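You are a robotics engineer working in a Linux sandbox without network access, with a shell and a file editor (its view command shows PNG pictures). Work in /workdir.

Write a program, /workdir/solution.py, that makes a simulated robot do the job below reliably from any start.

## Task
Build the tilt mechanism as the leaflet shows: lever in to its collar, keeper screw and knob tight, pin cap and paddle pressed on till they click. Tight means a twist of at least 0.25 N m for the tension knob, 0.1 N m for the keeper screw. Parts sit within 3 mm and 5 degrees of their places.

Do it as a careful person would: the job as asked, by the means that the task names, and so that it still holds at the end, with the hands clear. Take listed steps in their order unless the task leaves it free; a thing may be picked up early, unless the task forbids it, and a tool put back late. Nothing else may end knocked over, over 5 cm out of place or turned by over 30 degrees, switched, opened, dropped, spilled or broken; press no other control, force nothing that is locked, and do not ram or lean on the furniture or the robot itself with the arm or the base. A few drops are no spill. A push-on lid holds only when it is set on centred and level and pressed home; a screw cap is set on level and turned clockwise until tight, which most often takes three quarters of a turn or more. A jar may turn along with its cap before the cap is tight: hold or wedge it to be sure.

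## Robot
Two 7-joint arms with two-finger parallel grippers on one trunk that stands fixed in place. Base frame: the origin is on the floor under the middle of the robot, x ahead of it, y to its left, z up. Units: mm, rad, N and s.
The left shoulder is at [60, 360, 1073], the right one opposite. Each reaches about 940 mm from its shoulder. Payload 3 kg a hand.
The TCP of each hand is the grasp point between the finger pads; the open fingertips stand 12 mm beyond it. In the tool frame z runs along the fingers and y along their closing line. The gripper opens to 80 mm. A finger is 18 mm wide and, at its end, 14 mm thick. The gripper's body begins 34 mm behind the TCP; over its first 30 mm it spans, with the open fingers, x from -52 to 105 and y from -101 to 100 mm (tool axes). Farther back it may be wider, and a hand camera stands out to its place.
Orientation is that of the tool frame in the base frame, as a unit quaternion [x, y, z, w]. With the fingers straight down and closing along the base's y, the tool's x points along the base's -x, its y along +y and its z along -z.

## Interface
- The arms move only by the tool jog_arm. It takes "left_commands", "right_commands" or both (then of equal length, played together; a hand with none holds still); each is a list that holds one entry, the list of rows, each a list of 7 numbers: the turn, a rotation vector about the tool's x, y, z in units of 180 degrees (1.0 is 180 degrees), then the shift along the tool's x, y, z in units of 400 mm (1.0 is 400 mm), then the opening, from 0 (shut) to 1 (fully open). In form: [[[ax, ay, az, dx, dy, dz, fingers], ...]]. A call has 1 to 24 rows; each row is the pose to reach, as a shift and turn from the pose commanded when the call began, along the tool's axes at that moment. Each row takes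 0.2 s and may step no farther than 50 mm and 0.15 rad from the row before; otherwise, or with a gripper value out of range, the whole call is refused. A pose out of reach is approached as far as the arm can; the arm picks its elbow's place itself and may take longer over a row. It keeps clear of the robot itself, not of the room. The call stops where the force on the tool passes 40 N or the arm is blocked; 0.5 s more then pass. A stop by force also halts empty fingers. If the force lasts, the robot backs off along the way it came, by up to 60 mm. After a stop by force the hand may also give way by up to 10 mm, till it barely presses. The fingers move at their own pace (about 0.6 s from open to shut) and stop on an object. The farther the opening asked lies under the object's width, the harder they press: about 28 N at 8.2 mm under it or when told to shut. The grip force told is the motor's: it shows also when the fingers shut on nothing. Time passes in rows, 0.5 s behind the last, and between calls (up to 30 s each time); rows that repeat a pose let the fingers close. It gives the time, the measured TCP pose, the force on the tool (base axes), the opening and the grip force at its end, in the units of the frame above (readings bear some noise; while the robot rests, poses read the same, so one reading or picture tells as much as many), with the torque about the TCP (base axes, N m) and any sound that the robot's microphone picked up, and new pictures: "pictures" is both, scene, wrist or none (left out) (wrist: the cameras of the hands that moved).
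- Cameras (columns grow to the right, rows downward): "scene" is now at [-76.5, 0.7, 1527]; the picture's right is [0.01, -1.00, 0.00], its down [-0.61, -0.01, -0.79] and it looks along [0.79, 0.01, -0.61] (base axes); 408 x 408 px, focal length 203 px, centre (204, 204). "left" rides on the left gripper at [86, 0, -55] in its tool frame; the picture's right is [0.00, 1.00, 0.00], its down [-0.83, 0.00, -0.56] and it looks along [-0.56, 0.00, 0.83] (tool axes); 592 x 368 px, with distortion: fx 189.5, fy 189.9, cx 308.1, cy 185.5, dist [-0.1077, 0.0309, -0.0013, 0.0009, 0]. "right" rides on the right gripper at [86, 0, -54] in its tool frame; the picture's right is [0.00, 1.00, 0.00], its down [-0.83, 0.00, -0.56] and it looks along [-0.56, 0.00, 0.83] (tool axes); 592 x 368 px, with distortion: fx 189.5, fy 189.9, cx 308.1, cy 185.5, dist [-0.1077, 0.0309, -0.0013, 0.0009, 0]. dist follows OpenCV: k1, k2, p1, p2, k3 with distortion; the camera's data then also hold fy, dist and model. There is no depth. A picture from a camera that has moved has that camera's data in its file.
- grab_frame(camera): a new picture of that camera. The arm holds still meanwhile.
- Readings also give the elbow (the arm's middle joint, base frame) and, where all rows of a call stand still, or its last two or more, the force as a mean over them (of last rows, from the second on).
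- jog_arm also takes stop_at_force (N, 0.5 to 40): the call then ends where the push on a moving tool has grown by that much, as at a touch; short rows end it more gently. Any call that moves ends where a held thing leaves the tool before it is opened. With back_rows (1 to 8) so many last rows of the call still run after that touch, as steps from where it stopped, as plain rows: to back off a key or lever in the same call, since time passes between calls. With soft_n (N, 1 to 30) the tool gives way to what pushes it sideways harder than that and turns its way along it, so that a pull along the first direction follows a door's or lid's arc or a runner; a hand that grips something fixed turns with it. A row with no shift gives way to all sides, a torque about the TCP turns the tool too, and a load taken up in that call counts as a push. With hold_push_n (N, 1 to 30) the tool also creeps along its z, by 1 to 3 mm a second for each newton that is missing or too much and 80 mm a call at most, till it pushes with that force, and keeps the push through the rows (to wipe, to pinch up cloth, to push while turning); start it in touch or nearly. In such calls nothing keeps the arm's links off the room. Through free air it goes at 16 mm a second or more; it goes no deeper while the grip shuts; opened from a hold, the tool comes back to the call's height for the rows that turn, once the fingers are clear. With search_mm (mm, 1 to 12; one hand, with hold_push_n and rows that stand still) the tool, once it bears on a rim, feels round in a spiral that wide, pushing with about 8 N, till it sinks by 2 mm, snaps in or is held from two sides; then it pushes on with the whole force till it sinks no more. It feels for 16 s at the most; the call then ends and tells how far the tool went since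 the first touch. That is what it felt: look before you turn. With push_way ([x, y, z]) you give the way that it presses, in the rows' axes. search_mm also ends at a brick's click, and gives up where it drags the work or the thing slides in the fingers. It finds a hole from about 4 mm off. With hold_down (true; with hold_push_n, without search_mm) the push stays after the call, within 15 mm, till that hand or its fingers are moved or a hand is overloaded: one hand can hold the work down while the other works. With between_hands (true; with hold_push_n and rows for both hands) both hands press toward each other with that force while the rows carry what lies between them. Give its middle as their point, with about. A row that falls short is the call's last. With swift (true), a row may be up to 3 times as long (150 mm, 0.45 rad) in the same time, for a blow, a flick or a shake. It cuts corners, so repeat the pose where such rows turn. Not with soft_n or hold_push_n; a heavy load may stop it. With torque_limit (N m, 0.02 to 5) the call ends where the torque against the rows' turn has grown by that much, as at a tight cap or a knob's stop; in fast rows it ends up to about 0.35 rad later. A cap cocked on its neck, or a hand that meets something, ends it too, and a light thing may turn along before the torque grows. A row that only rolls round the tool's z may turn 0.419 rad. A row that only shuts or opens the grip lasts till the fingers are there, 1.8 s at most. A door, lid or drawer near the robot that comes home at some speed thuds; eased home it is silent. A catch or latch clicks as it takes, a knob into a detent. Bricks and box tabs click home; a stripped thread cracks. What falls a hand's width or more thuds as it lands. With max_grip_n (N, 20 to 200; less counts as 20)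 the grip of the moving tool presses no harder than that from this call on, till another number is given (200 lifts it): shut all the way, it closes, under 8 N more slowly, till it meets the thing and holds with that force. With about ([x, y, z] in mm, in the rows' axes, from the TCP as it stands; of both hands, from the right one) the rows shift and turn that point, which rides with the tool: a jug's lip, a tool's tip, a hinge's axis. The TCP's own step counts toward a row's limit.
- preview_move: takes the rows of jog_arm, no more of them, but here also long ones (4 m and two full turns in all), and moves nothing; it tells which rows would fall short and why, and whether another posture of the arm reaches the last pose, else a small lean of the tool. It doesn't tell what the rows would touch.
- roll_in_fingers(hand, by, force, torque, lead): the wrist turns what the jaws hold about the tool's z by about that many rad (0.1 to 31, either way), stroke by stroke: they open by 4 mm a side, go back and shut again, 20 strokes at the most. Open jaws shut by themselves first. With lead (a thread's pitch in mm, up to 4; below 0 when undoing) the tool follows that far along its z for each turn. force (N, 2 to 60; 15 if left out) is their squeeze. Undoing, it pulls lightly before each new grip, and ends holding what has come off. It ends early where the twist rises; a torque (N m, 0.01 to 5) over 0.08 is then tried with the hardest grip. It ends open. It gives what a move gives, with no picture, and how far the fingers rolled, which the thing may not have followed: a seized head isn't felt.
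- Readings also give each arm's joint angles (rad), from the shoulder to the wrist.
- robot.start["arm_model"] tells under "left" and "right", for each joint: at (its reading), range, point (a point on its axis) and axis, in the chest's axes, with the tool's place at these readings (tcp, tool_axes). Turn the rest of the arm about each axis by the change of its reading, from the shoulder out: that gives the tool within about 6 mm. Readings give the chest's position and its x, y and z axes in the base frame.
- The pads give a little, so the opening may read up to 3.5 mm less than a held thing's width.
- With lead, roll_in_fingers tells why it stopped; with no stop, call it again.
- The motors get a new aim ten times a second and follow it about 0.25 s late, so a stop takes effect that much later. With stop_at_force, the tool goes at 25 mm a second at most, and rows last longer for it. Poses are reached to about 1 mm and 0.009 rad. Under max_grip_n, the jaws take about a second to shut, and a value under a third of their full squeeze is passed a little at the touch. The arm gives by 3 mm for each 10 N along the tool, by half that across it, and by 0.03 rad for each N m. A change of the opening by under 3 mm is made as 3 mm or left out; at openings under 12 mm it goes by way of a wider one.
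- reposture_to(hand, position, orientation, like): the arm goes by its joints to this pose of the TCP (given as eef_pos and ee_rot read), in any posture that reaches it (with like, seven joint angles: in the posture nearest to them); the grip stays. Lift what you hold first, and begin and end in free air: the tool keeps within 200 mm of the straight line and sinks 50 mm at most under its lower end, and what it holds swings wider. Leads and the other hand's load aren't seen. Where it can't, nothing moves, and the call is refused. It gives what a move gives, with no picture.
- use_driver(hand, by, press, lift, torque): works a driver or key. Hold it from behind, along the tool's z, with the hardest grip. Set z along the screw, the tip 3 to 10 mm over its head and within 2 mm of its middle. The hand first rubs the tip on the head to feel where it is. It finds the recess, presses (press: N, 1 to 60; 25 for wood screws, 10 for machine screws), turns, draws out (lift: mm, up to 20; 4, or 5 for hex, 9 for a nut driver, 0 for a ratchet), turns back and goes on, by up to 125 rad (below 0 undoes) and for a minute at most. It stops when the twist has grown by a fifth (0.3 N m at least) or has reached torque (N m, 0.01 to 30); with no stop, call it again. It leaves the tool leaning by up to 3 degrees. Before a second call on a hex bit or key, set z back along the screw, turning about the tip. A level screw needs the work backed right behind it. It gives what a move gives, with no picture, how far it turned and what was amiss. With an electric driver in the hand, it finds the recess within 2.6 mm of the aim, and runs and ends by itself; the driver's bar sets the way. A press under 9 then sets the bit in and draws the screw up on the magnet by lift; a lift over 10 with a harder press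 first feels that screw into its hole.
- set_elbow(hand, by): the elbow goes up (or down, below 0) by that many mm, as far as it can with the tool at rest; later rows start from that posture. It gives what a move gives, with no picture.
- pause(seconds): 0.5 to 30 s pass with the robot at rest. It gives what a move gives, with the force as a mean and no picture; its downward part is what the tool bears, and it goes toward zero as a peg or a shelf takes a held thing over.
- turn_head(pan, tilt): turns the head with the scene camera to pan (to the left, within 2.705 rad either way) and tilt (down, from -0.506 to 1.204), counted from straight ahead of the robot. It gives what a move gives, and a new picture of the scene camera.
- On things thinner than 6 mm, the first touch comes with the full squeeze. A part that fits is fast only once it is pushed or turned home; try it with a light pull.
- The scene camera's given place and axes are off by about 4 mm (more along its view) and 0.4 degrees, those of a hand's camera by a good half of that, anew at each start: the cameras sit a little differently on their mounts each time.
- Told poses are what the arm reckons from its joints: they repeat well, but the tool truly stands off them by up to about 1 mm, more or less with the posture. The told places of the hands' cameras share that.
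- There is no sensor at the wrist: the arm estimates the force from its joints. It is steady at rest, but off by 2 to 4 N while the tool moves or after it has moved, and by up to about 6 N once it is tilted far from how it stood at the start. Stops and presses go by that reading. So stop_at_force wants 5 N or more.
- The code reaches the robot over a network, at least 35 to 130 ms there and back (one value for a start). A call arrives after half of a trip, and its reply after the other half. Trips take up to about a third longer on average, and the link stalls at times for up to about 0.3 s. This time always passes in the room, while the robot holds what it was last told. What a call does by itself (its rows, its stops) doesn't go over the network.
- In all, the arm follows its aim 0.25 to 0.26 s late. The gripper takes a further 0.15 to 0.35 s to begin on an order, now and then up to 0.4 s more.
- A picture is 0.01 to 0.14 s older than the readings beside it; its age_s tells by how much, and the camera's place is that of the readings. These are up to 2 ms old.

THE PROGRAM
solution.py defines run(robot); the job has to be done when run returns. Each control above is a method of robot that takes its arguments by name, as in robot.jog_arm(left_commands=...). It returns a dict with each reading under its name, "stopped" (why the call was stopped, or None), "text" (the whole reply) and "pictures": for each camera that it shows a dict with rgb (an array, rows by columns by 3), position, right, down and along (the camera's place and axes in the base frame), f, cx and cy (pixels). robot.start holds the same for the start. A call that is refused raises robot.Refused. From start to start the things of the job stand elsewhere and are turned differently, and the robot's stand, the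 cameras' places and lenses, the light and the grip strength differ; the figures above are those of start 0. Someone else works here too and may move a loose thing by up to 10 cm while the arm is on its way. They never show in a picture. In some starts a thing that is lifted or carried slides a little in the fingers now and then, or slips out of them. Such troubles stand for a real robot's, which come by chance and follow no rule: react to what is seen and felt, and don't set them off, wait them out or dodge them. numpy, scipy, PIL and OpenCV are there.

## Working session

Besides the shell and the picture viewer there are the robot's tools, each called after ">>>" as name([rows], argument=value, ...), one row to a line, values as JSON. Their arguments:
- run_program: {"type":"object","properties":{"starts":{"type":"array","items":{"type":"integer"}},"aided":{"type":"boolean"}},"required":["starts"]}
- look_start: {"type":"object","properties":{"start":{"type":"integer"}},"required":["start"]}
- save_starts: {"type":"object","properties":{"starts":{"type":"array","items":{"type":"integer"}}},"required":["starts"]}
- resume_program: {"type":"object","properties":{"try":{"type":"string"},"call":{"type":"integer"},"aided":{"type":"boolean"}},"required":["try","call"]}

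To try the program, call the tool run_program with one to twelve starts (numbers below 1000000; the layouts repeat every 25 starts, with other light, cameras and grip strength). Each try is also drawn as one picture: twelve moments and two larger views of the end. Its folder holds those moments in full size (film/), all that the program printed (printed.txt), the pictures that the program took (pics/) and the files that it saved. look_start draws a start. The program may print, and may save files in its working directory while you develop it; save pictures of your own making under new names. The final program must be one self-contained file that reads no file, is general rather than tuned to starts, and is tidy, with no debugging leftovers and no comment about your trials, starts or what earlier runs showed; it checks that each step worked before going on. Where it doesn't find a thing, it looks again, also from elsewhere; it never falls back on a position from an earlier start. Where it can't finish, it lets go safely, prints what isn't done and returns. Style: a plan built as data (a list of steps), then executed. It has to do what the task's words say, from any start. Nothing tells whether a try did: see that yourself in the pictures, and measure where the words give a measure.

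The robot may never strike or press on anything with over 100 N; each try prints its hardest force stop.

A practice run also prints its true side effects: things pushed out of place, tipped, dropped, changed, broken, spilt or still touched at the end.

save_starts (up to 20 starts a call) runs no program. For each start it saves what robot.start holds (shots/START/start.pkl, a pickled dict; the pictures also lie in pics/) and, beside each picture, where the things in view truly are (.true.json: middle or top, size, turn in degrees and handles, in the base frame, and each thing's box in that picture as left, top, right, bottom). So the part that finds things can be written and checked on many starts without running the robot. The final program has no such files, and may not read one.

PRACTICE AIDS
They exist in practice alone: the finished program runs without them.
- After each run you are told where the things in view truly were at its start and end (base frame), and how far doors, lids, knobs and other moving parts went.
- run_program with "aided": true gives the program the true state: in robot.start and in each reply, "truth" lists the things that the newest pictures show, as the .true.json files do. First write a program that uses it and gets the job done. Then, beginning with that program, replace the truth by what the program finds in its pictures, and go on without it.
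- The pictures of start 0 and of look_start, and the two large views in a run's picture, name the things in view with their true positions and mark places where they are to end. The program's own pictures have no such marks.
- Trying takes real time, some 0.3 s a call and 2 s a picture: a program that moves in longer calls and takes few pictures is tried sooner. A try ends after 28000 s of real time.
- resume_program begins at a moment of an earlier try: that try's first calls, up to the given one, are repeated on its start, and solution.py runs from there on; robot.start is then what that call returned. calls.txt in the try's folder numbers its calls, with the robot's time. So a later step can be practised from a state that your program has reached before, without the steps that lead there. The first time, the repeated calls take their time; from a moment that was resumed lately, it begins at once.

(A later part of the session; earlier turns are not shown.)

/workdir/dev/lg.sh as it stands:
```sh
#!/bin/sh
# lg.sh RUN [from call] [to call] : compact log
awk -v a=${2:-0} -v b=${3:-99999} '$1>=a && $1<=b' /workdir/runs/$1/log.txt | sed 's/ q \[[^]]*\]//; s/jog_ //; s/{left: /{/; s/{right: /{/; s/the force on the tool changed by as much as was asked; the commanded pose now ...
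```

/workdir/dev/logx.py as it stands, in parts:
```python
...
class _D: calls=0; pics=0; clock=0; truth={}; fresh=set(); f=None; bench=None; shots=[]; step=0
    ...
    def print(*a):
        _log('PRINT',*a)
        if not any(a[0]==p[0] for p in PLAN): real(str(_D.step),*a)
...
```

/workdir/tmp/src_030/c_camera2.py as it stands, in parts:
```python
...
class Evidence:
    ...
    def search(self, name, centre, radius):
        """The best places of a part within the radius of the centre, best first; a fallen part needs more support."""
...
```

```bash
cd /workdir; for s in 0 1 2 3 4 5 6 7 8 9 10 11; do echo "== $s"; grep -E "TROUBLE" runs/030_start$s/log.txt | cut -c1-150 | awk '{ $2=""; print}' | head -12; tail -1 runs/030_start$s/log.txt; done
```

```text
== 0
 536 1371.4 END cpu 79
== 1
312  TROUBLE the left hand did not get through: stopped in row 17 (left hand): the held thing left the tool; the commanded pose is now the meas
437  TROUBLE the screw does not go in mount>insert>insert
513  TROUBLE the keeper screw is not down and tight (the bit has found no recess) drive_screw
518  TROUBLE the tip of the screwdriver is not to be seen drive_screw>take_driver>sight_tip
529  TROUBLE there is no way to take the screwdriver drive_screw>take_driver>pick_driver>fetch
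537  TROUBLE there is no way to take the screwdriver drive_screw>take_driver>pick_driver>fetch
545  TROUBLE there is no way to take the screwdriver drive_screw>take_driver>pick_driver>fetch
 546 1353.5 END cpu 77
== 2
410  TROUBLE the keeper screw is not down and tight (the bit has found no recess) drive_screw
426  TROUBLE the keeper screw is not down and tight (the bit has left its recess) drive_screw
442  TROUBLE the keeper screw is not down and tight (the bit has left its recess) drive_screw
458  TROUBLE the keeper screw is not down and tight (the bit has left its recess) drive_screw
474  TROUBLE the keeper screw is not down and tight (the bit has left its recess) drive_screw
 499 1308.6 END cpu 63
== 3
420  TROUBLE the keeper screw is not down and tight (the twist has grown) drive_screw
421  TROUBLE the left hand did not get through: stopped in row 1 (left hand): the force on the tool changed by as much as was asked; the comman
422  TROUBLE the left hand did not get through: stopped in row 1 (left hand): the force on the tool changed by as much as was asked; the comman
423  TROUBLE the left hand did not get through: stopped in row 1 (left hand): the force on the tool changed by as much as was asked; the comman
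424  TROUBLE the left hand did not get through: stopped in row 1 (left hand): the force on the tool changed by as much as was asked; the comman
425  TROUBLE the left hand did not get through: stopped in row 4 (left hand): the force on the tool changed by as much as was asked; the comman
 448 1054.4 END cpu 65
== 4
195  TROUBLE the right hand did not get through: stopped in row 8 (right hand): the held thing left the tool; the commanded pose is now the mea
256  TROUBLE the cap has not clicked press_on
284  TROUBLE the cap has not clicked press_on
311  TROUBLE the cap has not clicked press_on
335  TROUBLE the cap has not clicked press_on
 336  690.3 END cpu 52
== 5
68  TROUBLE the stop is no longer where it was mount>bring>fetch>pick>pick
482  TROUBLE the keeper screw is not down and tight (the bit has found no recess) drive_screw
497  TROUBLE the keeper screw is not down and tight (the bit has left its recess) drive_screw
513  TROUBLE the keeper screw is not down and tight (the bit has left its recess) drive_screw
527  TROUBLE the keeper screw is not down and tight (the bit has left its recess) drive_screw
543  TROUBLE the keeper screw is not down and tight (the bit has found no recess) drive_screw
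 567 1447.2 END cpu 86
== 6
458  TROUBLE the keeper screw is not down and tight (the bit has found no recess) drive_screw
474  TROUBLE the keeper screw is not down and tight (the bit has left its recess) drive_screw
491  TROUBLE the keeper screw is not down and tight (the bit has left its recess) drive_screw
505  TROUBLE the keeper screw is not down and tight (the bit has left its recess) drive_screw
521  TROUBLE the keeper screw is not down and tight (the bit has left its recess) drive_screw
 545 1380.1 END cpu 81
== 7
71  TROUBLE the left hand did not get through: stopped in row 8 (left hand): the held thing left the tool; the commanded pose is now the measu
 582 1473.2 END cpu 84
== 8
435  TROUBLE the keeper screw is not down and tight (the bit has found no recess) drive_screw
450  TROUBLE the keeper screw is not down and tight (the bit has left its recess) drive_screw
466  TROUBLE the keeper screw is not down and tight (the bit has left its recess) drive_screw
480  TROUBLE the keeper screw is not down and tight (the bit has left its recess) drive_screw
494  TROUBLE the keeper screw is not down and tight (the bit has left its recess) drive_screw
 517 1287.9 END cpu 73
== 9
383  TROUBLE the right hand did not get through: out of reach mount>bring>approach>travel>follow
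463  TROUBLE the keeper screw is not down and tight (the bit has found no recess) drive_screw
 575 1523.9 END cpu 78
== 10
129  TROUBLE the left hand did not get through: stopped in row 3 (left hand): the held thing left the tool; the commanded pose is now the measu
150  TROUBLE the left hand did not get hold of the stop mount>bring>fetch>pick>pick
341  TROUBLE the sleeve did not stay in the left hand mount>bring>fetch>pick>pick
358  TROUBLE the left hand did not get through: stopped in row 5 (left hand): the held thing left the tool; the commanded pose is now the measu
498  TROUBLE the keeper does not go in mount>insert>insert
553  TROUBLE the right hand did not get through: stopped in row 13 (right hand): the held thing left the tool; the commanded pose is now the me
578  TROUBLE the right hand did not get through: stopped in row 10 (right hand): the held thing left the tool; the commanded pose is now the me
579  TROUBLE the right hand did not get through: out of reach mount>bring>sight_plate>views>view>travel>follow
650  TROUBLE the screw does not go in mount>insert>insert
735  TROUBLE the keeper screw is not down and tight (the bit has found no recess) drive_screw
 844 1986.8 END cpu 134
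== 11
 568 1439.7 END cpu 99
```

```bash
cd /workdir; W=210 sh dev/lg.sh 030_start4 188 260 | grep -v "LOOK" | cut -c1-210
```

```text
188 388.1 r {24} p [814.9,-296.8,816.0] z [-0.11,0.44,-0.89] F [0.8,0,1.3] op 29.1 pick>travel>follow
189 389.7 r {1} p [815.0,-296.6,815.4] z [-0.12,0.46,-0.88] F [0.8,-0.1,0.5] op 29.1 pick>travel>follow
 190 389.7 FIT refit cap shots [190] sup 0.68 n 67 moved [0.9,1.0,-0.0] turned [0,0,0.0] err[0.6,0.9,0.3] tilt 0
191 392.3 r {9,saf: 6} p [815.8,-295.7,773.5] z [-0.12,0.46,-0.88] F [2.4,0.3,1.9] op 29.1 pick>pick>feel
192 394.5 r {4,saf: 6} p [815.7,-295.5,766.2] z [-0.12,0.46,-0.88] F [1.9,0.1,0.4] op 29.1 pick>pick>feel
193 396.1 r {3} p [815.6,-295.5,766.2] z [-0.12,0.46,-0.88] F [1.8,0.1,0.4] op 16.1 pick>pick>fingers
194 397.7 r {5} p [815.6,-296.2,790.6] z [-0.12,0.46,-0.88] F [0.4,1.2,-0.8] op 16.1 fetch>pick>pick
195 400.3 r {24} p [811.5,-282.6,901.4] z [-0.12,0.48,-0.87] F [0,1.8,0.7] op 0.0 STOP:row 8: the held thing left the tool; the commanded pose is now the measured one ['heard: thud'] approach>travel>follow
195 400.3 TROUBLE the right hand did not get through: row 8: the held thing left the tool; the commanded pose is now the measured one approach>travel>follow
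 195 400.3 PRINT trouble: the right hand did not get through: row 8: the held thing left the tool; the commanded pose is now the measured one
196 405.1 r {15} p [676.3,113.1,934.1] z [0,0.01,-1.0] F [1.6,0.5,-1.5] op 0.0 view>travel>follow
197 407.6 r {3} p [675.3,114.3,934.2] z [0,0.01,-1.0] F [1.8,0,-1.4] op 80.1 view>travel>fingers
 198 407.6 FIT fit_plate plate shots [198] sup 0.67 n 758 moved [-0.2,-0.1,-0.7] turned [0,0,0.0] err[1.0,-0.1,-0.7] dyaw 0.4 tilt 0
199 411.8 r {15} p [820.2,-278.1,848.7] z [-0.01,0,-1.0] F [1.4,2.7,-0.4] op 80.1 view>travel>follow
200 413.8 r {2,saf: np.float64(13.147300631024915)} p [821.1,-279.2,812.9] z [0,0,-1.0] F [1.0,0.8,0.6] op 80.1 view>travel>follow
202 417.1 r {11} p [816.3,-292.7,813.2] z [0,0.01,-1.0] F [0.9,2.4,-0.7] op 80.1 view>travel>follow
 203 417.1 EXAM cap sup 0.00 n 133 err[3.1,-38.0,0.8] tilt 180
 203 417.1 SEARCH cap 0.07 err[-2.7,-6.9,0.4] tilt 180 | 0.00 err[10.5,-55.6,0.4] tilt 180 cpu 0.3
 203 417.1 CONFIRM cap False z 
204 420.3 r {8} p [784.0,-283.8,865.0] z [0,0.01,-1.0] F [2.2,-0.9,0.1] op 80.1 view>travel>follow
206 423.6 r {11} p [807.1,-310.1,864.2] z [0,0.01,-1.0] F [1.4,1.6,-0.8] op 80.1 view>travel>follow
 207 423.6 SEARCH cap 0.50 err[0.9,0.2,0.5] tilt 180 cpu 0.2
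208 427.0 r {11} p [820.1,-245.4,849.9] z [0,0.01,-1.0] F [0.8,-0.2,0.9] op 80.1 view>travel>follow
209 429.1 r {2,saf: np.float64(11.85445889310136)} p [819.8,-244.5,812.9] z [0,0.01,-1.0] F [0.9,0.8,1.0] op 80.1 view>travel>follow
211 432.4 r {11} p [811.1,-234.6,813.0] z [0,0,-1.0] F [0.9,-0.1,-0.1] op 80.1 view>travel>follow
 212 432.4 EXAM cap sup 0.36 n 133 err[0.5,-0.2,0.7] tilt 180
 212 432.4 SEARCH cap 0.36 err[0.5,-0.2,0.5] tilt 180 cpu 0.1
 212 432.4 CONFIRM cap True err[0.5,-0.2,0.4] tilt 180 z [0,0,1.0]
 212 432.4 PICK cap right grip 0 cost 5.8 to [698.8,122.1,792.0]
213 434.4 r {3} p [810.8,-233.5,812.9] z [0,0,-1.0] F [0.8,-0.3,-0.3] op 29.1 pick>travel>fingers
214 436.0 r {5} p [808.5,-244.6,816.6] z [-0.01,0.47,-0.88] F [1.0,0.7,0.7] op 29.1 pick>travel>follow
 215 436.0 FIT refit cap shots [215] sup 0.61 n 67 moved [-0.2,1.7,0.0] turned [0,0,-0.0] err[0.3,1.5,0.4] tilt 180
216 438.8 r {10,saf: 6} p [808.5,-243.1,774.4] z [-0.01,0.47,-0.88] F [1.2,0.5,2.0] op 29.1 pick>pick>feel
217 440.4 r {5,saf: 6} p [808.3,-242.8,766.1] z [-0.01,0.47,-0.88] F [2.3,2.4,1.3] op 29.1 pick>pick>feel
218 442.1 r {3} p [808.3,-242.9,766.2] z [-0.01,0.47,-0.88] F [2.3,2.4,1.3] op 16.4 pick>pick>fingers
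219 443.7 r {5} p [808.2,-243.8,790.5] z [-0.01,0.47,-0.88] F [2.0,3.3,0.6] op 16.4 fetch>pick>pick
220 445.6 r {1,saf: np.float64(13.73358738656733)} p [807.9,-243.1,809.9] z [-0.01,0.47,-0.88] F [2.0,0.9,0.6] op 16.4 approach>travel>follow
221 451.0 r {24} p [730.1,-21.8,901.0] z [0.09,0.78,-0.62] F [2.4,1.2,0.7] op 16.4 approach>travel>follow
222 453.8 r {10} p [693.1,83.4,883.8] z [0.13,0.87,-0.47] F [2.2,4.6,-0.3] op 16.4 approach>travel>follow
223 458.0 r {5,saf: np.float64(14.575485980954197)} p [693.2,83.5,792.1] z [0.13,0.88,-0.47] F [1.5,2.8,2.1] op 16.4 approach>travel>follow
224 460.1 l {3} p [469.7,419.4,1040.3] z [0,0,-1.0] F [0.4,-0.8,0.4] op 0.0 touch>travel>fingers
225 463.9 l {15} p [687.6,256.3,872.8] z [-0.01,-0.83,-0.56] F [0.8,-1.8,-1.1] op 0.0 touch>travel>follow
226 468.6 l {6,saf: np.float64(12.579271984174987)} p [715.5,234.5,790.0] z [-0.01,-0.89,-0.45] F [0.3,-0.5,-0.1] op 0.0 touch>travel>follow
 227 470.0 l {4,saf: 6} p [714.5,219.5,790.4] z [-0.01,-0.89,-0.45] F [-0.3,-0.3,0.4] op 0.0 press_on>touch>feel
 228 472.6 l {12,saf: 5} p [713.9,216.0,790.1] z [-0.01,-0.89,-0.45] F [-0.9,3.1,0.6] op 0.0 STOP:row 10: TOUCH press_on>touch>feel
 229 472.6 FIT check_load cap shots [229] sup 0.37 n 35 moved [-0.1,-0.4,-0.3] turned [0,0,-0.0] err[0,-0.8,-2.7] tilt 90
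 229 472.6 FIT fit_plate plate shots [229] sup 0.56 n 554 moved [0,-1.0,-0.6] turned [0,0,-0.2] err[1.0,-1.0,-0.5] dyaw 0.2 tilt 0
230 473.5 r {1,saf: 6} p [693.0,83.6,792.1] z [0.13,0.87,-0.47] F [1.8,2.2,1.9] op 16.4 insert>insert>feel
231 475.9 r {13,saf: 6} p [694.9,93.8,792.0] z [0.13,0.87,-0.47] F [2.3,0.3,1.2] op 16.4 STOP:row 9: TOUCH insert>insert>feel
 232 476.7 r {1} p [694.0,91.7,791.9] z [0.13,0.87,-0.47] F [2.6,1.4,0.0] op 16.4 press_on>insert>insert
233 478.9 r {10,saf: 9} p [695.2,96.9,792.0] z [0.13,0.87,-0.47] F [2.1,0.7,0.2] op 16.4 STOP:row 8: TOUCH insert>insert>feel
 234 479.7 r {1} p [694.0,94.3,791.9] z [0.13,0.87,-0.47] F [1.9,1.7,0.3] op 16.4 press_on>insert>insert
235 482.2 r {9,saf: 9} p [696.0,102.4,790.3] z [0.13,0.87,-0.47] F [-0.6,2.1,0.6] op 16.4 STOP:row 9: TOUCH insert>insert>feel
 235 482.2 INSERTED cap True in seat frame [1.4,0.2,2.2]
 236 483.6 r {3} p [696.0,102.4,790.3] z [0.13,0.87,-0.47] F [-0.4,3.0,0.7] op 24.4 press_on>let_go>fingers
 237 486.0 r {9,saf: 12} p [689.0,63.1,811.6] z [0.13,0.87,-0.47] F [2.4,1.8,1.5] op 24.4 press_on>let_go>feel
238 487.7 r {3} p [689.0,63.2,811.6] z [0.13,0.87,-0.47] F [2.2,1.8,1.4] op 0.0 touch>travel>fingers
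239 489.3 r {3,saf: np.float64(13.21801713248568)} p [691.6,68.0,790.4] z [0.25,0.85,-0.46] F [3.2,3.0,1.6] op 0.0 touch>travel>follow
 240 490.7 r {4,saf: 6} p [693.7,83.8,790.1] z [0.25,0.85,-0.46] F [3.2,1.8,0.2] op 0.0 press_on>touch>feel
 241 493.6 r {12,saf: 5} p [695.1,92.3,790.4] z [0.25,0.85,-0.46] F [1.4,1.1,0.9] op 0.0 STOP:row 11: TOUCH press_on>touch>feel
 242 494.6 l {2,right: 2} p [715.4,223.1,790.5] z [-0.01,-0.89,-0.45] F [-0.1,0.2,0.4] op 0.0 press_on>squeeze
 243 495.8 l {2,right: 2} p [714.6,216.6,790.7] z [-0.01,-0.89,-0.45] F [0.3,0,0.8] op 0.0 press_on>squeeze
 244 496.8 l {2,right: 2} p [714.6,215.6,791.1] z [0,-0.89,-0.46] F [1.2,6.2,0.6] op 0.0 press_on>squeeze
 245 497.8 l {2,right: 2} p [715.0,215.4,790.7] z [0,-0.89,-0.46] F [2.2,14.3,0.7] op 0.0 press_on>squeeze
 246 498.8 l {2,right: 2} p [715.6,215.4,791.0] z [0.01,-0.89,-0.46] F [3.7,22.4,0.7] op 0.0 press_on>squeeze
 247 499.9 l {2,right: 2} p [715.4,215.4,791.4] z [0.01,-0.89,-0.46] F [4.7,29.0,0.4] op 0.0 press_on>squeeze
 248 501.1 l {2,right: 2} p [715.9,216.2,791.8] z [0.01,-0.88,-0.47] F [1.2,2.5,1.0] op 0.0 STOP:row 2: the force on the tool passed its limit at 40 N (the readings are from after the stop); the commanded pose 
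 249 503.3 l {8,right: 8} p [715.6,227.2,789.5] z [-0.01,-0.89,-0.46] F [1.0,-1.0,0.3] op 0.0 press_on>squeeze
 250 504.5 l {3,saf: 15} p [717.8,242.2,789.0] z [-0.01,-0.89,-0.46] F [0,-1.2,0.7] op 0.0 press_on>feel
251 506.5 l {2,saf: np.float64(11.972471079261487)} p [717.8,241.7,819.3] z [-0.01,-0.89,-0.46] F [0.3,-0.3,-1.3] op 0.0 park>travel>follow
252 510.9 l {19} p [470.4,420.2,1039.4] z [0,0,-1.0] F [2.0,-1.0,-0.6] op 0.0 park>travel>follow
253 515.7 r {18,saf: np.float64(12.99346432122574)} p [683.9,109.2,874.9] z [0.03,0.1,-0.99] F [0.7,-0.6,-0.3] op 0.0 view>travel>follow
254 516.7 r {2} p [683.0,111.9,884.9] z [0,0,-1.0] F [0.5,-0.4,-1.0] op 0.0 view>travel>follow
255 518.9 r {3} p [682.6,112.2,885.4] z [0,0,-1.0] F [1.4,-0.9,-0.7] op 80.1 view>travel>fingers
 256 518.9 FIT fit_plate plate shots [256] sup 0.60 n 632 moved [0.1,1.5,-0.4] turned [0,0,0.2] err[0.1,0.5,-0.3] dyaw 0.4 tilt 0
 256 518.9 FIT check_seat cap shots [256] sup 0.34 n 60 moved [0.3,-0.9,0.3] turned [0.1,0,0.2] err[-1.0,-0.5,14.4] tilt 90
 256 518.9 SEAT cap True true-in-plate [7.6,-41.3,29.0] want [5.8,-41.6,43.0]
 256 518.9 TROUBLE the cap has not clicked press_on
 256 518.9 PRINT trouble: the cap has not clicked
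257 523.0 l {14} p [673.0,268.4,883.5] z [-0.01,-0.79,-0.62] F [-0.2,0,0.5] op 0.0 touch>travel>follow
258 528.5 l {7,saf: np.float64(11.376961536499415)} p [716.5,236.7,790.0] z [-0.01,-0.89,-0.45] F [0.9,-2.0,0.4] op 0.0 touch>travel>follow
 259 530.1 l {5,saf: 6} p [714.5,220.2,790.6] z [-0.01,-0.89,-0.46] F [0.8,-1.8,-0.1] op 0.0 press_on>touch>feel
 260 532.5 l {12,saf: 5} p [714.2,216.5,790.2] z [-0.01,-0.89,-0.45] F [1.1,-0.3,0.2] op 0.0 STOP:row 9: TOUCH press_on>touch>feel
```

```bash
cd /workdir; W=200 sh dev/lg.sh 030_start1 308 345 | grep -E "TROUBLE|PICK|CONFIRM|SEAT|STEP|INSERTED|thud" | cut -c1-170; echo; W=200 sh dev/lg.sh 030_start1 385 546 | grep -E "TROUBLE|PICK|CONFIRM|SEAT|STEP|INSERTED|heard|insert>|check_load|use_|drive_screw" | cut -c1-190
```

```text
312 609.8 l {23} p [704.2,353.0,884.8] z [0,0,-1.0] F [-0.9,0.6,0.4] op 0.0 STOP:row 17: the held thing left the tool; the commanded pose is now the measured one ['heard:
312 609.8 TROUBLE the left hand did not get through: row 17: the held thing left the tool; the commanded pose is now the measured one approach>travel>follow
 320 620.6 CONFIRM knob False z 
 329 633.3 CONFIRM knob True err[-0.2,0.2,0.0] tilt 0 z [0,0,1.0]
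 329 633.3 PICK knob left grip 0 cost -0.4 to [752.7,161.4,819.0]
 341 655.8 INSERTED knob True in seat frame [0.1,0,7.7]

389 900.7 r LOOK insert>insert>take_aim
 389 900.7 FIT check_load keeper shots [389] sup 0.45 n 167 moved [0,0.5,0.4] turned [0.2,0.1,-0.0] err[0.1,-0.3,0.6] dyaw 0.5 tilt 0
390 901.6 r {1,saf: 6} p [635.2,133.7,850.2] z [0.03,0.17,-0.98] F [0.7,-0.2,-0.6] op 25.2 insert>insert>feel
391 905.2 r {16,saf: 6} p [634.8,135.0,829.0] z [0.03,0.17,-0.98] F [0.1,2.3,1.0] op 25.2 STOP:row 15: TOUCH insert>insert>feel
 391 905.2 INSERTED keeper True in seat frame [0.5,-0.4,4.4]
 396 912.2 SEAT keeper True true-in-plate [-50.1,-46.4,64.0] want [-59.2,-45.5,57.8]
 396 912.2 ==== STEP 13 mount screw cpu 61
 404 927.8 CONFIRM screw True err[-0.8,-0.3,0.2] tilt 76 z [-0.49,-0.84,0.24]
 404 927.8 PICK screw right grip 0 cost 1.1 to [606.1,141.1,795.6]
415 952.0 r LOOK insert>insert>take_aim
 415 952.0 FIT check_load screw shots [415] sup 0.33 n 34 moved [0.4,0,0.4] turned [0.1,-1.0,-0.0] err[2.8,-0.1,1.5] tilt 16
416 953.0 r {1,saf: 6} p [595.2,142.8,834.1] z [0.96,0.08,-0.26] F [-4.4,3.1,3.7] op 9.5 insert>insert>feel
417 954.3 r {7,saf: 6} p [594.6,143.3,831.0] z [0.96,0.08,-0.26] F [0.4,4.5,0.3] op 9.5 STOP:row 4: TOUCH insert>insert>feel
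 418 955.1 r {1} p [594.5,143.5,834.0] z [0.96,0.08,-0.26] F [0.2,1.5,0.6] op 9.5 mount>insert>insert
419 957.5 r {10,saf: 9} p [593.3,143.8,827.3] z [0.96,0.08,-0.26] F [0.4,2.6,2.7] op 9.5 STOP:row 9: TOUCH insert>insert>feel
 420 958.3 r {1} p [593.8,143.6,829.4] z [0.96,0.08,-0.26] F [-0.4,3.2,0.8] op 9.5 mount>insert>insert
421 960.3 r {9,saf: 9} p [594.1,144.7,829.1] z [0.96,0.09,-0.26] F [-0.3,2.6,2.6] op 9.5 STOP:row 7: TOUCH insert>insert>feel
 422 961.1 r {1} p [595.4,144.7,832.1] z [0.96,0.09,-0.26] F [-0.1,3.4,1.0] op 9.5 mount>insert>insert
423 963.5 r {10,saf: 9} p [593.2,143.4,827.5] z [0.96,0.08,-0.26] F [1.5,2.4,1.7] op 9.5 STOP:row 9: TOUCH insert>insert>feel
 424 964.2 r {1} p [593.5,143.1,829.4] z [0.96,0.08,-0.26] F [1.9,1.8,-0.9] op 9.5 mount>insert>insert
425 966.1 r {9,saf: 9} p [594.8,144.8,829.8] z [0.96,0.08,-0.26] F [1.3,2.4,-0.5] op 9.5 STOP:row 6: TOUCH insert>insert>feel
 426 966.9 r {1} p [594.6,144.8,832.7] z [0.96,0.08,-0.26] F [0.9,2.2,-1.1] op 9.5 mount>insert>insert
427 969.0 r {10,saf: 9} p [594.5,143.2,829.4] z [0.96,0.09,-0.26] F [0.9,1.6,0.8] op 9.5 STOP:row 7: TOUCH insert>insert>feel
 428 969.8 r {1} p [595.0,142.9,832.8] z [0.96,0.09,-0.26] F [0,2.3,0.9] op 9.5 mount>insert>insert
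429 971.8 r {10,saf: 9} p [594.6,145.6,829.5] z [0.96,0.09,-0.26] F [1.2,1.9,1.5] op 9.5 STOP:row 7: TOUCH insert>insert>feel
 430 972.6 r {1} p [595.7,145.6,832.5] z [0.96,0.09,-0.26] F [-0.5,2.7,0.1] op 9.5 mount>insert>insert
431 975.1 r {11,saf: 9} p [593.0,142.0,827.4] z [0.96,0.08,-0.26] F [2.1,2.1,1.6] op 9.5 STOP:row 10: TOUCH insert>insert>feel
 432 975.9 r {1} p [593.3,141.8,829.9] z [0.96,0.08,-0.26] F [0.9,1.9,-0.8] op 9.5 mount>insert>insert
433 977.9 r {9,saf: 9} p [593.9,145.1,828.2] z [0.96,0.08,-0.27] F [-0.4,3.3,1.6] op 9.5 STOP:row 7: TOUCH insert>insert>feel
 434 978.7 r {1} p [594.0,144.9,831.2] z [0.96,0.08,-0.27] F [1.2,2.8,-0.4] op 9.5 mount>insert>insert
435 980.6 r {10,saf: 9} p [595.1,142.4,832.2] z [0.96,0.09,-0.27] F [-1.2,0.2,1.8] op 9.5 STOP:row 7: TOUCH insert>insert>feel
 436 981.4 r {1} p [595.6,142.6,834.7] z [0.96,0.09,-0.27] F [2.4,2.2,-0.8] op 9.5 mount>insert>insert
437 982.2 r {1,saf: 20} p [595.7,142.6,832.6] z [0.96,0.09,-0.27] F [1.7,2.4,-0.2] op 9.5 insert>insert>feel
 437 982.2 TROUBLE the screw does not go in mount>insert>insert
 437 982.2 INSERTED screw False in seat frame [-4.0,1.0,16.3]
 442 994.5 FIT check_load screw shots [442] sup 0.27 n 35 moved [0.2,0.3,0.3] turned [0.8,-0.4,-0.0] err[-1.3,-2.0,-0.5] tilt 91
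 456 1024.5 CONFIRM screw True err[-0.5,-0.6,0.2] tilt 76 z [-0.49,-0.84,0.24]
 456 1024.5 PICK screw right grip 0 cost 1.1 to [606.2,141.2,795.6]
467 1048.6 r LOOK insert>insert>take_aim
 467 1048.6 FIT check_load screw shots [467] sup 0.43 n 34 moved [0.1,0,0.1] turned [0,-0.2,0.0] err[1.2,-0.4,0.2] tilt 1
468 1049.5 r {1,saf: 6} p [598.6,141.3,834.0] z [0.97,0.08,-0.25] F [2.2,1.2,1.4] op 9.5 insert>insert>feel
469 1051.5 r {7,saf: 6} p [598.9,141.0,823.5] z [0.97,0.08,-0.25] F [-0.4,2.3,1.0] op 9.5 STOP:row 7: TOUCH insert>insert>feel
 469 1051.5 INSERTED screw True in seat frame [-0.4,-0.1,6.9]
 475 1064.6 SEAT screw True true-in-plate [-75.8,-45.3,61.0] want [-75.3,-45.5,54.3]
 475 1064.6 ==== STEP 14 drive_screw cpu 67
 479 1071.0 CONFIRM screwdriver True err[-1.1,-1.0,-1.0] tilt 0 z [0.03,1.0,0.04]
 479 1071.0 PICK screwdriver right grip 0 cost 1.0 to [822.8,-237.8,758.9]
 489 1087.3 r LOOK drive_screw>take_driver>hand_over
 489 1087.3 FIT check_load screwdriver shots [489] sup 0.25 n 116 moved [-0.1,0.1,-0.2] turned [0,0,-0.0] err[-1.2,-1.1,-2.9] tilt 36
 492 1093.2 l LOOK drive_screw>take_driver>hand_over
 497 1103.6 r {4} p [620.4,-93.1,1069.4] z [0,0.81,-0.59] F [1.8,-0.5,-2.1] op 46.1 drive_screw>take_driver>hand_over
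 501 1118.0 l {5} p [720.1,347.2,971.7] z [0,0,-1.0] F [-0.4,-1.6,-1.8] op 30.8 drive_screw>take_driver>sight_tip
 502 1118.0 l LOOK drive_screw>take_driver>sight_tip
 504 1123.1 l {1} p [602.0,137.0,1020.1] z [0,0,-1.0] F [-0.6,-0.6,-0.9] op 30.6 drive_screw
 505 1123.1 l LOOK drive_screw>take_aim
 506 1124.9 l {5,saf: 6} p [601.4,140.2,1006.3] z [0,0,-1.0] F [0.2,-1.0,-1.0] op 30.6 drive_screw>feel
 507 1124.9 l LOOK drive_screw>take_aim
 508 1126.0 l {2,saf: 6} p [601.6,138.9,1001.2] z [0,0,-1.0] F [-0.3,-0.3,-0.7] op 30.6 drive_screw>feel
 509 1181.7 l use_ {hand: left,by: 60,press: 10,lift: 4,torque: 0.3} p [603.0,141.7,995.5] z [0.01,0.02,-1.0] F [0,0,-2.0] op 29.2 ['turned: 6.685'] drive_screw>work
 510 1235.7 l use_ {hand: left,by: 60,press: 10,lift: 4,torque: 0.3} p [604.1,141.4,992.1] z [-0.02,0.02,-1.0] F [-0.7,-1.6,-0.3] op 29.1 ['turned: 15.935'] drive_screw>work
 511 1302.1 l use_ {hand: left,by: 60,press: 10,lift: 4,torque: 0.3} p [604.2,139.0,989.1] z [0.03,0.04,-1.0] F [0.3,-0.5,0.9] op 28.9 STOP:the bit has found no recess ['turned: 12.758','sto
 512 1303.7 l {10,saf: 5} p [604.4,139.7,988.3] z [0.03,0.04,-1.0] F [-0.6,0.4,0.7] op 28.9 STOP:row 5: TOUCH drive_screw>feel
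 513 1305.9 l {8,saf: 15} p [604.1,138.8,1018.2] z [0.03,0.03,-1.0] F [0,-0.3,-0.7] op 28.9 drive_screw>feel
 513 1305.9 TROUBLE the keeper screw is not down and tight (the bit has found no recess) drive_screw
516 1313.6 l {24,saf: 5} p [719.5,347.7,935.3] z [-0.02,-0.03,-1.0] F [-0.5,-0.6,0.9] op 0.0 STOP:row 8: the held thing left the tool; the commanded pose is now the measured one ['heard: thu
 517 1315.2 l {5} p [719.1,347.9,980.6] z [-0.01,-0.03,-1.0] F [-1.3,-1.6,0.0] op 0.0 drive_screw>take_driver>sight_tip
 518 1315.2 l LOOK drive_screw>take_driver>sight_tip
 518 1315.2 TROUBLE the tip of the screwdriver is not to be seen drive_screw>take_driver>sight_tip
 525 1324.1 CONFIRM screwdriver True err[-1.3,1.2,-1.0] tilt 22 z [-1.0,0.02,0.04]
 529 1331.2 CONFIRM screwdriver True err[-1.2,2.3,-1.0] tilt 22 z [-1.0,0.03,0.04]
529 1331.2 TROUBLE there is no way to take the screwdriver take_driver>pick_driver>fetch
 533 1336.0 CONFIRM screwdriver True err[-1.4,1.7,-1.0] tilt 22 z [-1.0,0.03,0.04]
 537 1340.5 CONFIRM screwdriver True err[-1.5,1.8,-1.0] tilt 22 z [-1.0,0.03,0.04]
537 1340.5 TROUBLE there is no way to take the screwdriver take_driver>pick_driver>fetch
 541 1345.3 CONFIRM screwdriver True err[-1.2,2.0,-1.0] tilt 22 z [-1.0,0.03,0.04]
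 545 1350.0 CONFIRM screwdriver True err[-1.2,2.3,-1.0] tilt 22 z [-1.0,0.03,0.04]
545 1350.0 TROUBLE there is no way to take the screwdriver take_driver>pick_driver>fetch
 545 1350.0 ==== STEP -1 recover cpu 77
 545 1350.0 ==== STEP 18 withdraw cpu 77
```

```bash
cd /workdir; cat > /tmp/seat.py <<'E'
import re,glob,sys,numpy as np,collections
out=collections.defaultdict(list)
for s in range(12):
    last={}
    ins={}
    for l in open(f'/workdir/runs/030_start{s}/log.txt'):
        m=re.search(r'FIT check_seat (.*?) shots (\[.*?\]) sup (\S+) n (\d+)',l)
        if m: last[m[1]]=(len(eval(m[2])),m[3],m[4])
        m=re.search(r'INSERTED (.*?) True in seat frame (\[.*?\])',l)
        if m: ins[m[1]]=eval(m[2])[2]
        m=re.search(r'SEAT (.*?) (True|False) true-in-plate (\[.*?\]) want (\[.*?\])',l)
        if m:
            d=np.array(eval(m[3]))-eval(m[4])
            out[m[1]].append('%d:%s/%s i%s d%s'%(s,last[m[1]][1][1:],last[m[1]][2],ins.get(m[1]),','.join('%.0f'%x for x in d)))
for k,v in out.items(): print(k,' | '.join(v))
E
python3 /tmp/seat.py
```

```text
stop 0:.75/51 i-0.1 d-0,0,0 | 1:.74/51 i-0.1 d1,0,0 | 2:.76/57 i-0.4 d-0,1,0 | 3:.80/58 i0.4 d1,0,0 | 4:.73/58 i-0.1 d1,-0,0 | 5:.72/51 i-0.0 d-0,0,0 | 6:.75/58 i0.1 d-0,0,0 | 7:.73/58 i0.2 d0,-0,0 | 8:.76/58 i0.3 d1,-0,0 | 9:.79/58 i-0.0 d1,1,0 | 10:.77/58 i-0.5 d0,-0,0 | 11:.63/69 i0.1 d0,-0,0
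housing 0:.39/271 i0.9 d-1,0,-1 | 1:.31/278 i-0.4 d1,-0,-1 | 2:.40/270 i0.3 d-1,1,-1 | 3:.43/267 i0.8 d-0,-0,-1 | 4:.41/276 i0.7 d0,0,-1 | 5:.39/277 i0.1 d-0,-0,-1 | 6:.44/274 i0.8 d-1,0,-1 | 7:.29/279 i0.2 d1,-0,-1 | 8:.36/269 i-0.1 d-0,-0,-1 | 9:.45/281 i-0.0 d0,2,-1 | 10:.44/278 i0.7 d1,-0,-1 | 11:.27/280 i0.7 d-0,-0,-1
pin 0:.70/30 i-0.2 d-1,1,-1 | 1:.73/31 i-0.5 d0,0,-1 | 2:.70/36 i-0.3 d0,1,0 | 3:.65/27 i0.5 d0,0,-1 | 4:.71/23 i-0.1 d1,0,-1 | 5:.54/33 i-0.0 d0,-1,0 | 6:.70/36 i0.4 d0,0,0 | 7:.67/30 i0.9 d0,0,-1 | 8:.74/28 i-0.1 d0,0,0 | 9:.75/32 i-0.1 d-1,1,0 | 10:.71/29 i1.0 d0,0,0 | 11:.58/30 i0.5 d0,0,0
cap 0:.81/67 i0.6 d-0,-1,-1 | 1:.74/67 i-0.8 d-0,-1,-1 | 2:.71/67 i1.4 d-1,-1,-1 | 3:.66/67 i1.3 d-0,-1,-1 | 4:.34/60 i2.2 d2,0,-14 | 4:.16/150 i2.2 d9,-4,-14 | 4:.55/67 i2.2 d9,-1,-14 | 4:.40/67 i2.2 d8,0,-14 | 5:.78/50 i1.7 d0,1,-1 | 6:.66/67 i2.1 d-0,-1,-1 | 7:.81/67 i1.7 d-0,-2,-1 | 8:.82/67 i1.2 d0,0,-1 | 9:.50/50 i1.4 d-0,-0,-1 | 10:.76/67 i1.5 d-0,-1,-1 | 11:.84/67 i0.0 d-0,-1,-1
spring 0:.58/79 i0.1 d-1,1,0 | 1:.48/79 i0.0 d-1,0,0 | 2:.53/80 i-0.2 d-2,-0,0 | 3:.55/79 i0.1 d-1,1,0 | 5:.53/80 i0.5 d-0,0,0 | 6:.54/81 i-0.0 d-0,0,0 | 7:.44/89 i0.2 d-0,-1,0 | 8:.50/80 i-0.2 d-1,1,0 | 9:.52/94 i0.1 d-1,0,0 | 10:.48/92 i-0.6 d-2,-1,0 | 11:.44/84 i0.4 d-1,1,0
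sleeve 0:.57/68 i0.4 d-2,1,-0 | 1:.59/80 i0.3 d-1,2,-0 | 2:.67/67 i-0.2 d-2,1,-0 | 3:.76/71 i0.3 d-0,1,-0 | 5:.70/68 i0.1 d0,2,-0 | 6:.57/73 i0.5 d-0,0,-0 | 7:.57/66 i-0.1 d1,-0,-0 | 8:.69/70 i0.4 d-0,0,-0 | 9:.58/70 i-0.3 d-0,0,-0 | 10:.55/95 i0.5 d-1,0,-0 | 11:.45/92 i0.2 d1,-0,-0
washer 0:.68/86 i1.3 d-2,1,-0 | 1:.59/85 i1.7 d-1,0,-0 | 2:.67/85 i1.6 d-2,-0,-0 | 3:.72/88 i1.4 d1,1,-0 | 5:.63/87 i1.3 d-0,1,-0 | 6:.64/85 i1.1 d-0,0,-0 | 7:.55/86 i1.5 d-1,-1,-0 | 8:.65/85 i0.7 d-0,-1,-0 | 9:.61/85 i3.8 d-1,0,-0 | 10:.61/87 i1.9 d-1,-1,-0 | 11:.46/85 i2.2 d-0,0,-0
knob 0:.28/59 i6.9 d-0,0,0 | 1:.21/70 i7.7 d-0,0,0 | 2:.32/70 i7.8 d-1,0,0 | 3:.25/70 i7.9 d-1,-1,0 | 5:.27/61 i7.6 d-0,0,0 | 6:.45/70 i7.7 d0,0,0 | 7:.25/59 i7.5 d-0,0,0 | 8:.36/70 i7.7 d-0,0,0 | 9:.23/70 i7.4 d-0,-1,0 | 10:.33/61 i7.8 d-0,0,0 | 11:.22/70 i8.0 d-0,0,0
lever 0:.85/125 i0.1 d1,1,-2 | 0:.95/97 i0.1 d0,0,-2 | 1:.82/124 i-1.1 d1,1,-2 | 2:.71/129 i0.5 d-1,-0,-2 | 3:.72/120 i-0.5 d-1,1,-2 | 5:.84/122 i-1.8 d2,0,-2 | 6:.73/120 i0.5 d-0,-0,-2 | 7:.84/124 i-1.1 d0,0,-2 | 7:.96/96 i-1.1 d2,0,-2 | 8:.85/125 i-1.6 d0,0,-2 | 9:.87/124 i-1.7 d0,0,-2 | 9:.92/97 i-1.7 d2,0,-2 | 10:.76/122 i-0.0 d0,1,-2 | 10:.90/94 i-0.0 d0,0,-2 | 11:.91/117 i-1.9 d0,0,-2 | 11:.96/96 i-1.9 d0,0,-2
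keeper 0:.76/165 i1.3 d1,1,1 | 1:.18/166 i4.4 d9,-1,6 | 2:.52/227 i4.1 d2,-1,1 | 3:.61/186 i1.2 d1,0,1 | 5:.79/191 i0.2 d2,-1,1 | 6:.50/226 i1.7 d1,-0,1 | 7:.77/178 i4.1 d1,-0,1 | 8:.74/176 i1.1 d0,-0,1 | 9:.75/190 i0.1 d1,-1,1 | 10:.35/309 i4.2 d6,-2,4 | 11:.78/181 i1.3 d1,-1,1
screw 0:.67/45 i8.1 d1,1,7 | 1:.56/45 i6.9 d-0,0,7 | 2:.43/45 i8.0 d0,0,7 | 3:.24/43 i6.9 d-30,-3,-29 | 5:.55/45 i6.9 d1,-1,7 | 6:.44/45 i8.5 d0,-0,7 | 7:.51/45 i8.1 d1,-0,7 | 8:.46/47 i8.0 d1,-0,7 | 9:.57/45 i8.3 d-0,1,7 | 10:.40/43 i9.0 d0,-0,7 | 11:.61/45 i8.3 d0,-0,7
paddle 0:.51/122 i1.2 d2,0,-4 | 7:.55/122 i-0.2 d2,0,-4 | 9:.63/120 i0.0 d2,0,-4 | 10:.30/120 i-0.3 d0,-0,-4 | 11:.49/120 i-0.1 d2,0,-4
gas lift 0:.51/53 i-1.1 d0,0,0 | 7:.52/48 i5.6 d0,-0,0 | 9:.52/53 i-0.1 d0,0,0 | 10:.59/81 i-0.9 d0,-0,0 | 11:.47/53 i-0.7 d-0,-1,0
```

```bash
cd /workdir; for s in 1 2 7 10 0 5; do echo "== $s"; W=260 sh dev/lg.sh 030_start$s | awk '/STEP 12/{f=1} /STEP 13/{f=0} f' | grep -E "insert>|check_load|fit_plate|INSERTED|SEAT|check_seat keeper" | grep -v LOOK | cut -c1-170 | tail -n 9; done
```

```text
== 1
 389 900.7 FIT check_load keeper shots [389] sup 0.45 n 167 moved [0,0.5,0.4] turned [0.2,0.1,-0.0] err[0.1,-0.3,0.6] dyaw 0.5 tilt 0
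 389 900.7 FIT fit_plate plate shots [389] sup 0.46 n 465 moved [0.4,-1.4,0.2] turned [0,0,0.0] err[0.7,-0.8,0.3] dyaw 0.4 tilt 0
390 901.6 r {1,saf: 6} p [635.2,133.7,850.2] z [0.03,0.17,-0.98] F [0.7,-0.2,-0.6] op 25.2 insert>insert>feel
391 905.2 r {16,saf: 6} p [634.8,135.0,829.0] z [0.03,0.17,-0.98] F [0.1,2.3,1.0] op 25.2 STOP:row 15: TOUCH insert>insert>feel
 391 905.2 INSERTED keeper True in seat frame [0.5,-0.4,4.4]
 396 912.2 FIT fit_plate plate shots [396] sup 0.59 n 523 moved [-0.2,0.8,-0.1] turned [0,0,0.0] err[0.5,-0.1,-0.0] dyaw 0.4 tilt 0
 396 912.2 FIT check_seat keeper shots [396] sup 0.18 n 166 moved [-0.1,-0.7,-0.3] turned [0.5,0,-0.8] err[-8.2,1.4,-6.4] dyaw -0.4 tilt 37
 396 912.2 SEAT keeper True true-in-plate [-50.1,-46.4,64.0] want [-59.2,-45.5,57.8]
== 2
 333 820.4 FIT check_load keeper shots [333] sup 0.33 n 166 moved [0,0.5,0.2] turned [0,0.1,-0.0] err[0.3,-0.6,0.4] dyaw 0.1 tilt 0
 333 820.4 FIT fit_plate plate shots [333] sup 0.44 n 466 moved [0.5,-1.5,-0.4] turned [0,0,0.2] err[0.8,-1.1,-0.4] dyaw 0.4 tilt 0
334 821.6 r {2,saf: 6} p [647.0,112.4,850.7] z [0.02,0.17,-0.98] F [-1.4,-0.3,-0.6] op 25.4 insert>insert>feel
335 825.6 r {17,saf: 6} p [648.1,114.2,828.7] z [0.02,0.17,-0.98] F [-0.5,0.8,0.5] op 25.4 STOP:row 17: TOUCH insert>insert>feel
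 335 825.6 INSERTED keeper True in seat frame [-0.4,-0.2,4.1]
 341 835.3 FIT fit_plate plate shots [341] sup 0.54 n 499 moved [0.3,0.3,-0.8] turned [0,0,-0.1] err[1.0,-0.9,-0.8] dyaw 0.3 tilt 0
 341 835.3 FIT check_seat keeper shots [341] sup 0.52 n 227 moved [-0.2,-1.4,2.5] turned [1.7,1.1,-1.7] err[-0.6,-1.3,1.4] dyaw -2.3 tilt 4
 341 835.3 SEAT keeper True true-in-plate [-57.4,-46.6,59.0] want [-59.2,-45.5,57.8]
== 7
 405 936.5 FIT fit_plate plate shots [405] sup 0.49 n 457 moved [-0.6,-0.2,-0.8] turned [0,0,-0.1] err[-1.6,-0.4,-0.7] dyaw 0.1 tilt 0
406 937.5 r {1,saf: 6} p [635.2,18.4,849.9] z [0.03,0.17,-0.98] F [-0.9,-2.9,2.7] op 25.5 insert>insert>feel
407 941.1 r {16,saf: 6} p [635.6,19.5,829.1] z [0.03,0.17,-0.98] F [0.9,-2.2,2.4] op 25.5 STOP:row 15: TOUCH insert>insert>feel
 408 941.9 r {1} p [635.9,19.7,832.7] z [0.04,0.17,-0.98] F [-0.1,-0.4,0.6] op 25.5 mount>insert>insert
409 944.1 r {8,saf: 9} p [635.5,19.4,828.6] z [0.03,0.17,-0.98] F [0.5,-2.4,3.2] op 25.5 STOP:row 8: TOUCH insert>insert>feel
 409 944.1 INSERTED keeper True in seat frame [0,0.1,4.1]
 414 951.8 FIT fit_plate plate shots [414] sup 0.62 n 536 moved [0.5,0.4,-1.2] turned [0,0,0.2] err[-1.1,0,-1.1] dyaw 0.2 tilt 0
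 414 951.8 FIT check_seat keeper shots [414] sup 0.77 n 178 moved [0.9,0.3,0.2] turned [2.7,2.0,-0.6] err[-1.3,0.5,-0.9] dyaw -0.3 tilt 5
 414 951.8 SEAT keeper True true-in-plate [-57.9,-45.8,59.0] want [-59.2,-45.5,57.8]
== 10
 524 1158.0 FIT fit_plate plate shots [524] sup 0.47 n 458 moved [0,-0.3,-0.2] turned [0,0,0.1] err[-0.9,1.0,-0.1] dyaw 0.0 tilt 0
525 1158.8 r {1,saf: 6} p [635.7,18.9,850.9] z [0.04,0.17,-0.98] F [1.6,-0.9,-2.7] op 25.3 insert>insert>feel
526 1162.2 r {16,saf: 6} p [635.2,20.7,828.9] z [0.04,0.17,-0.98] F [0.9,-0.9,-2.9] op 25.3 STOP:row 14: TOUCH insert>insert>feel
 526 1162.2 INSERTED keeper True in seat frame [0.7,0,4.2]
 531 1169.6 FIT fit_plate plate shots [531] sup 0.57 n 531 moved [0.4,0.6,-0.9] turned [0,0,0.0] err[-0.5,1.6,-0.9] dyaw 0.1 tilt 0
 531 1169.6 FIT check_seat keeper shots [531] sup 0.14 n 172 moved [0.5,-0.2,0.4] turned [1.1,1.5,-0.9] err[-5.2,3.8,-3.7] dyaw 0.2 tilt 27
 533 1173.0 FIT fit_plate plate shots [531,533] sup 0.58 n 1051 moved [0,-0.1,-0.9] turned [0,0,0.0] err[-0.6,1.5,-0.8] dyaw 0.1 tilt 0
 533 1173.0 FIT check_seat keeper shots [531,533] sup 0.35 n 309 moved [-2.6,-1.3,-0.4] turned [-0.8,0.1,-2.2] err[-8.3,2.6,-4.5] dyaw -1.2 tilt 27
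 533 1173.0 SEAT keeper True true-in-plate [-53.6,-47.0,62.0] want [-59.2,-45.5,57.8]
== 0
 341 817.8 FIT check_load keeper shots [341] sup 0.60 n 172 moved [0,-0.3,0.4] turned [-0.1,0,0.0] err[-0.1,-1.1,0.1] dyaw 0.0 tilt 0
 341 817.8 FIT fit_plate plate shots [341] sup 0.51 n 463 moved [0.3,-1.6,-0.8] turned [0,0,0.1] err[1.0,0.2,-0.6] dyaw 0.3 tilt 0
342 818.7 r {1,saf: 6} p [639.0,17.1,851.3] z [0.03,0.17,-0.99] F [1.0,1.5,-1.7] op 25.5 insert>insert>feel
343 822.4 r {16,saf: 6} p [639.0,18.4,826.2] z [0.03,0.17,-0.99] F [0.8,1.5,1.3] op 25.5 STOP:row 15: TOUCH insert>insert>feel
 343 822.4 INSERTED keeper True in seat frame [0.1,0.3,1.3]
 348 830.9 FIT fit_plate plate shots [348] sup 0.67 n 521 moved [0,0.9,-0.3] turned [0,0,-0.1] err[1.0,1.1,-0.2] dyaw 0.2 tilt 0
 348 830.9 FIT check_seat keeper shots [348] sup 0.76 n 165 moved [0.8,0,0.6] turned [2.7,1.0,-0.3] err[0.6,0.4,-0.4] dyaw -1.1 tilt 4
 348 830.9 SEAT keeper True true-in-plate [-58.1,-44.8,59.0] want [-59.2,-45.5,57.8]
== 5
 381 881.7 FIT check_load keeper shots [381] sup 0.46 n 169 moved [-0.1,-0.2,0.4] turned [-0.1,0,0.0] err[-0.9,0.2,0.9] dyaw 0.2 tilt 0
 381 881.7 FIT fit_plate plate shots [381] sup 0.51 n 460 moved [-0.5,-1.0,0.4] turned [0,0,0.1] err[0.2,-0.8,0.5] dyaw 0.5 tilt 0
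382 882.6 r {1,saf: 6} p [644.1,8.6,850.9] z [0.03,0.17,-0.98] F [0.2,0.1,0.0] op 25.2 insert>insert>feel
383 886.4 r {16,saf: 6} p [643.9,10.1,824.8] z [0.03,0.17,-0.98] F [0.4,0.2,4.1] op 25.2 insert>insert>feel
 383 886.4 INSERTED keeper True in seat frame [-0.1,-0.1,0.2]
 388 894.5 FIT fit_plate plate shots [388] sup 0.62 n 528 moved [0.2,1.1,0.4] turned [0,0,-0.0] err[0.4,0.3,0.4] dyaw 0.4 tilt 0
 388 894.5 FIT check_seat keeper shots [388] sup 0.79 n 191 moved [0.3,-0.4,1.0] turned [2.5,2.0,-1.8] err[-0.9,1.0,-0.1] dyaw -0.3 tilt 4
 388 894.5 SEAT keeper True true-in-plate [-57.1,-46.8,59.0] want [-59.2,-45.5,57.8]
```

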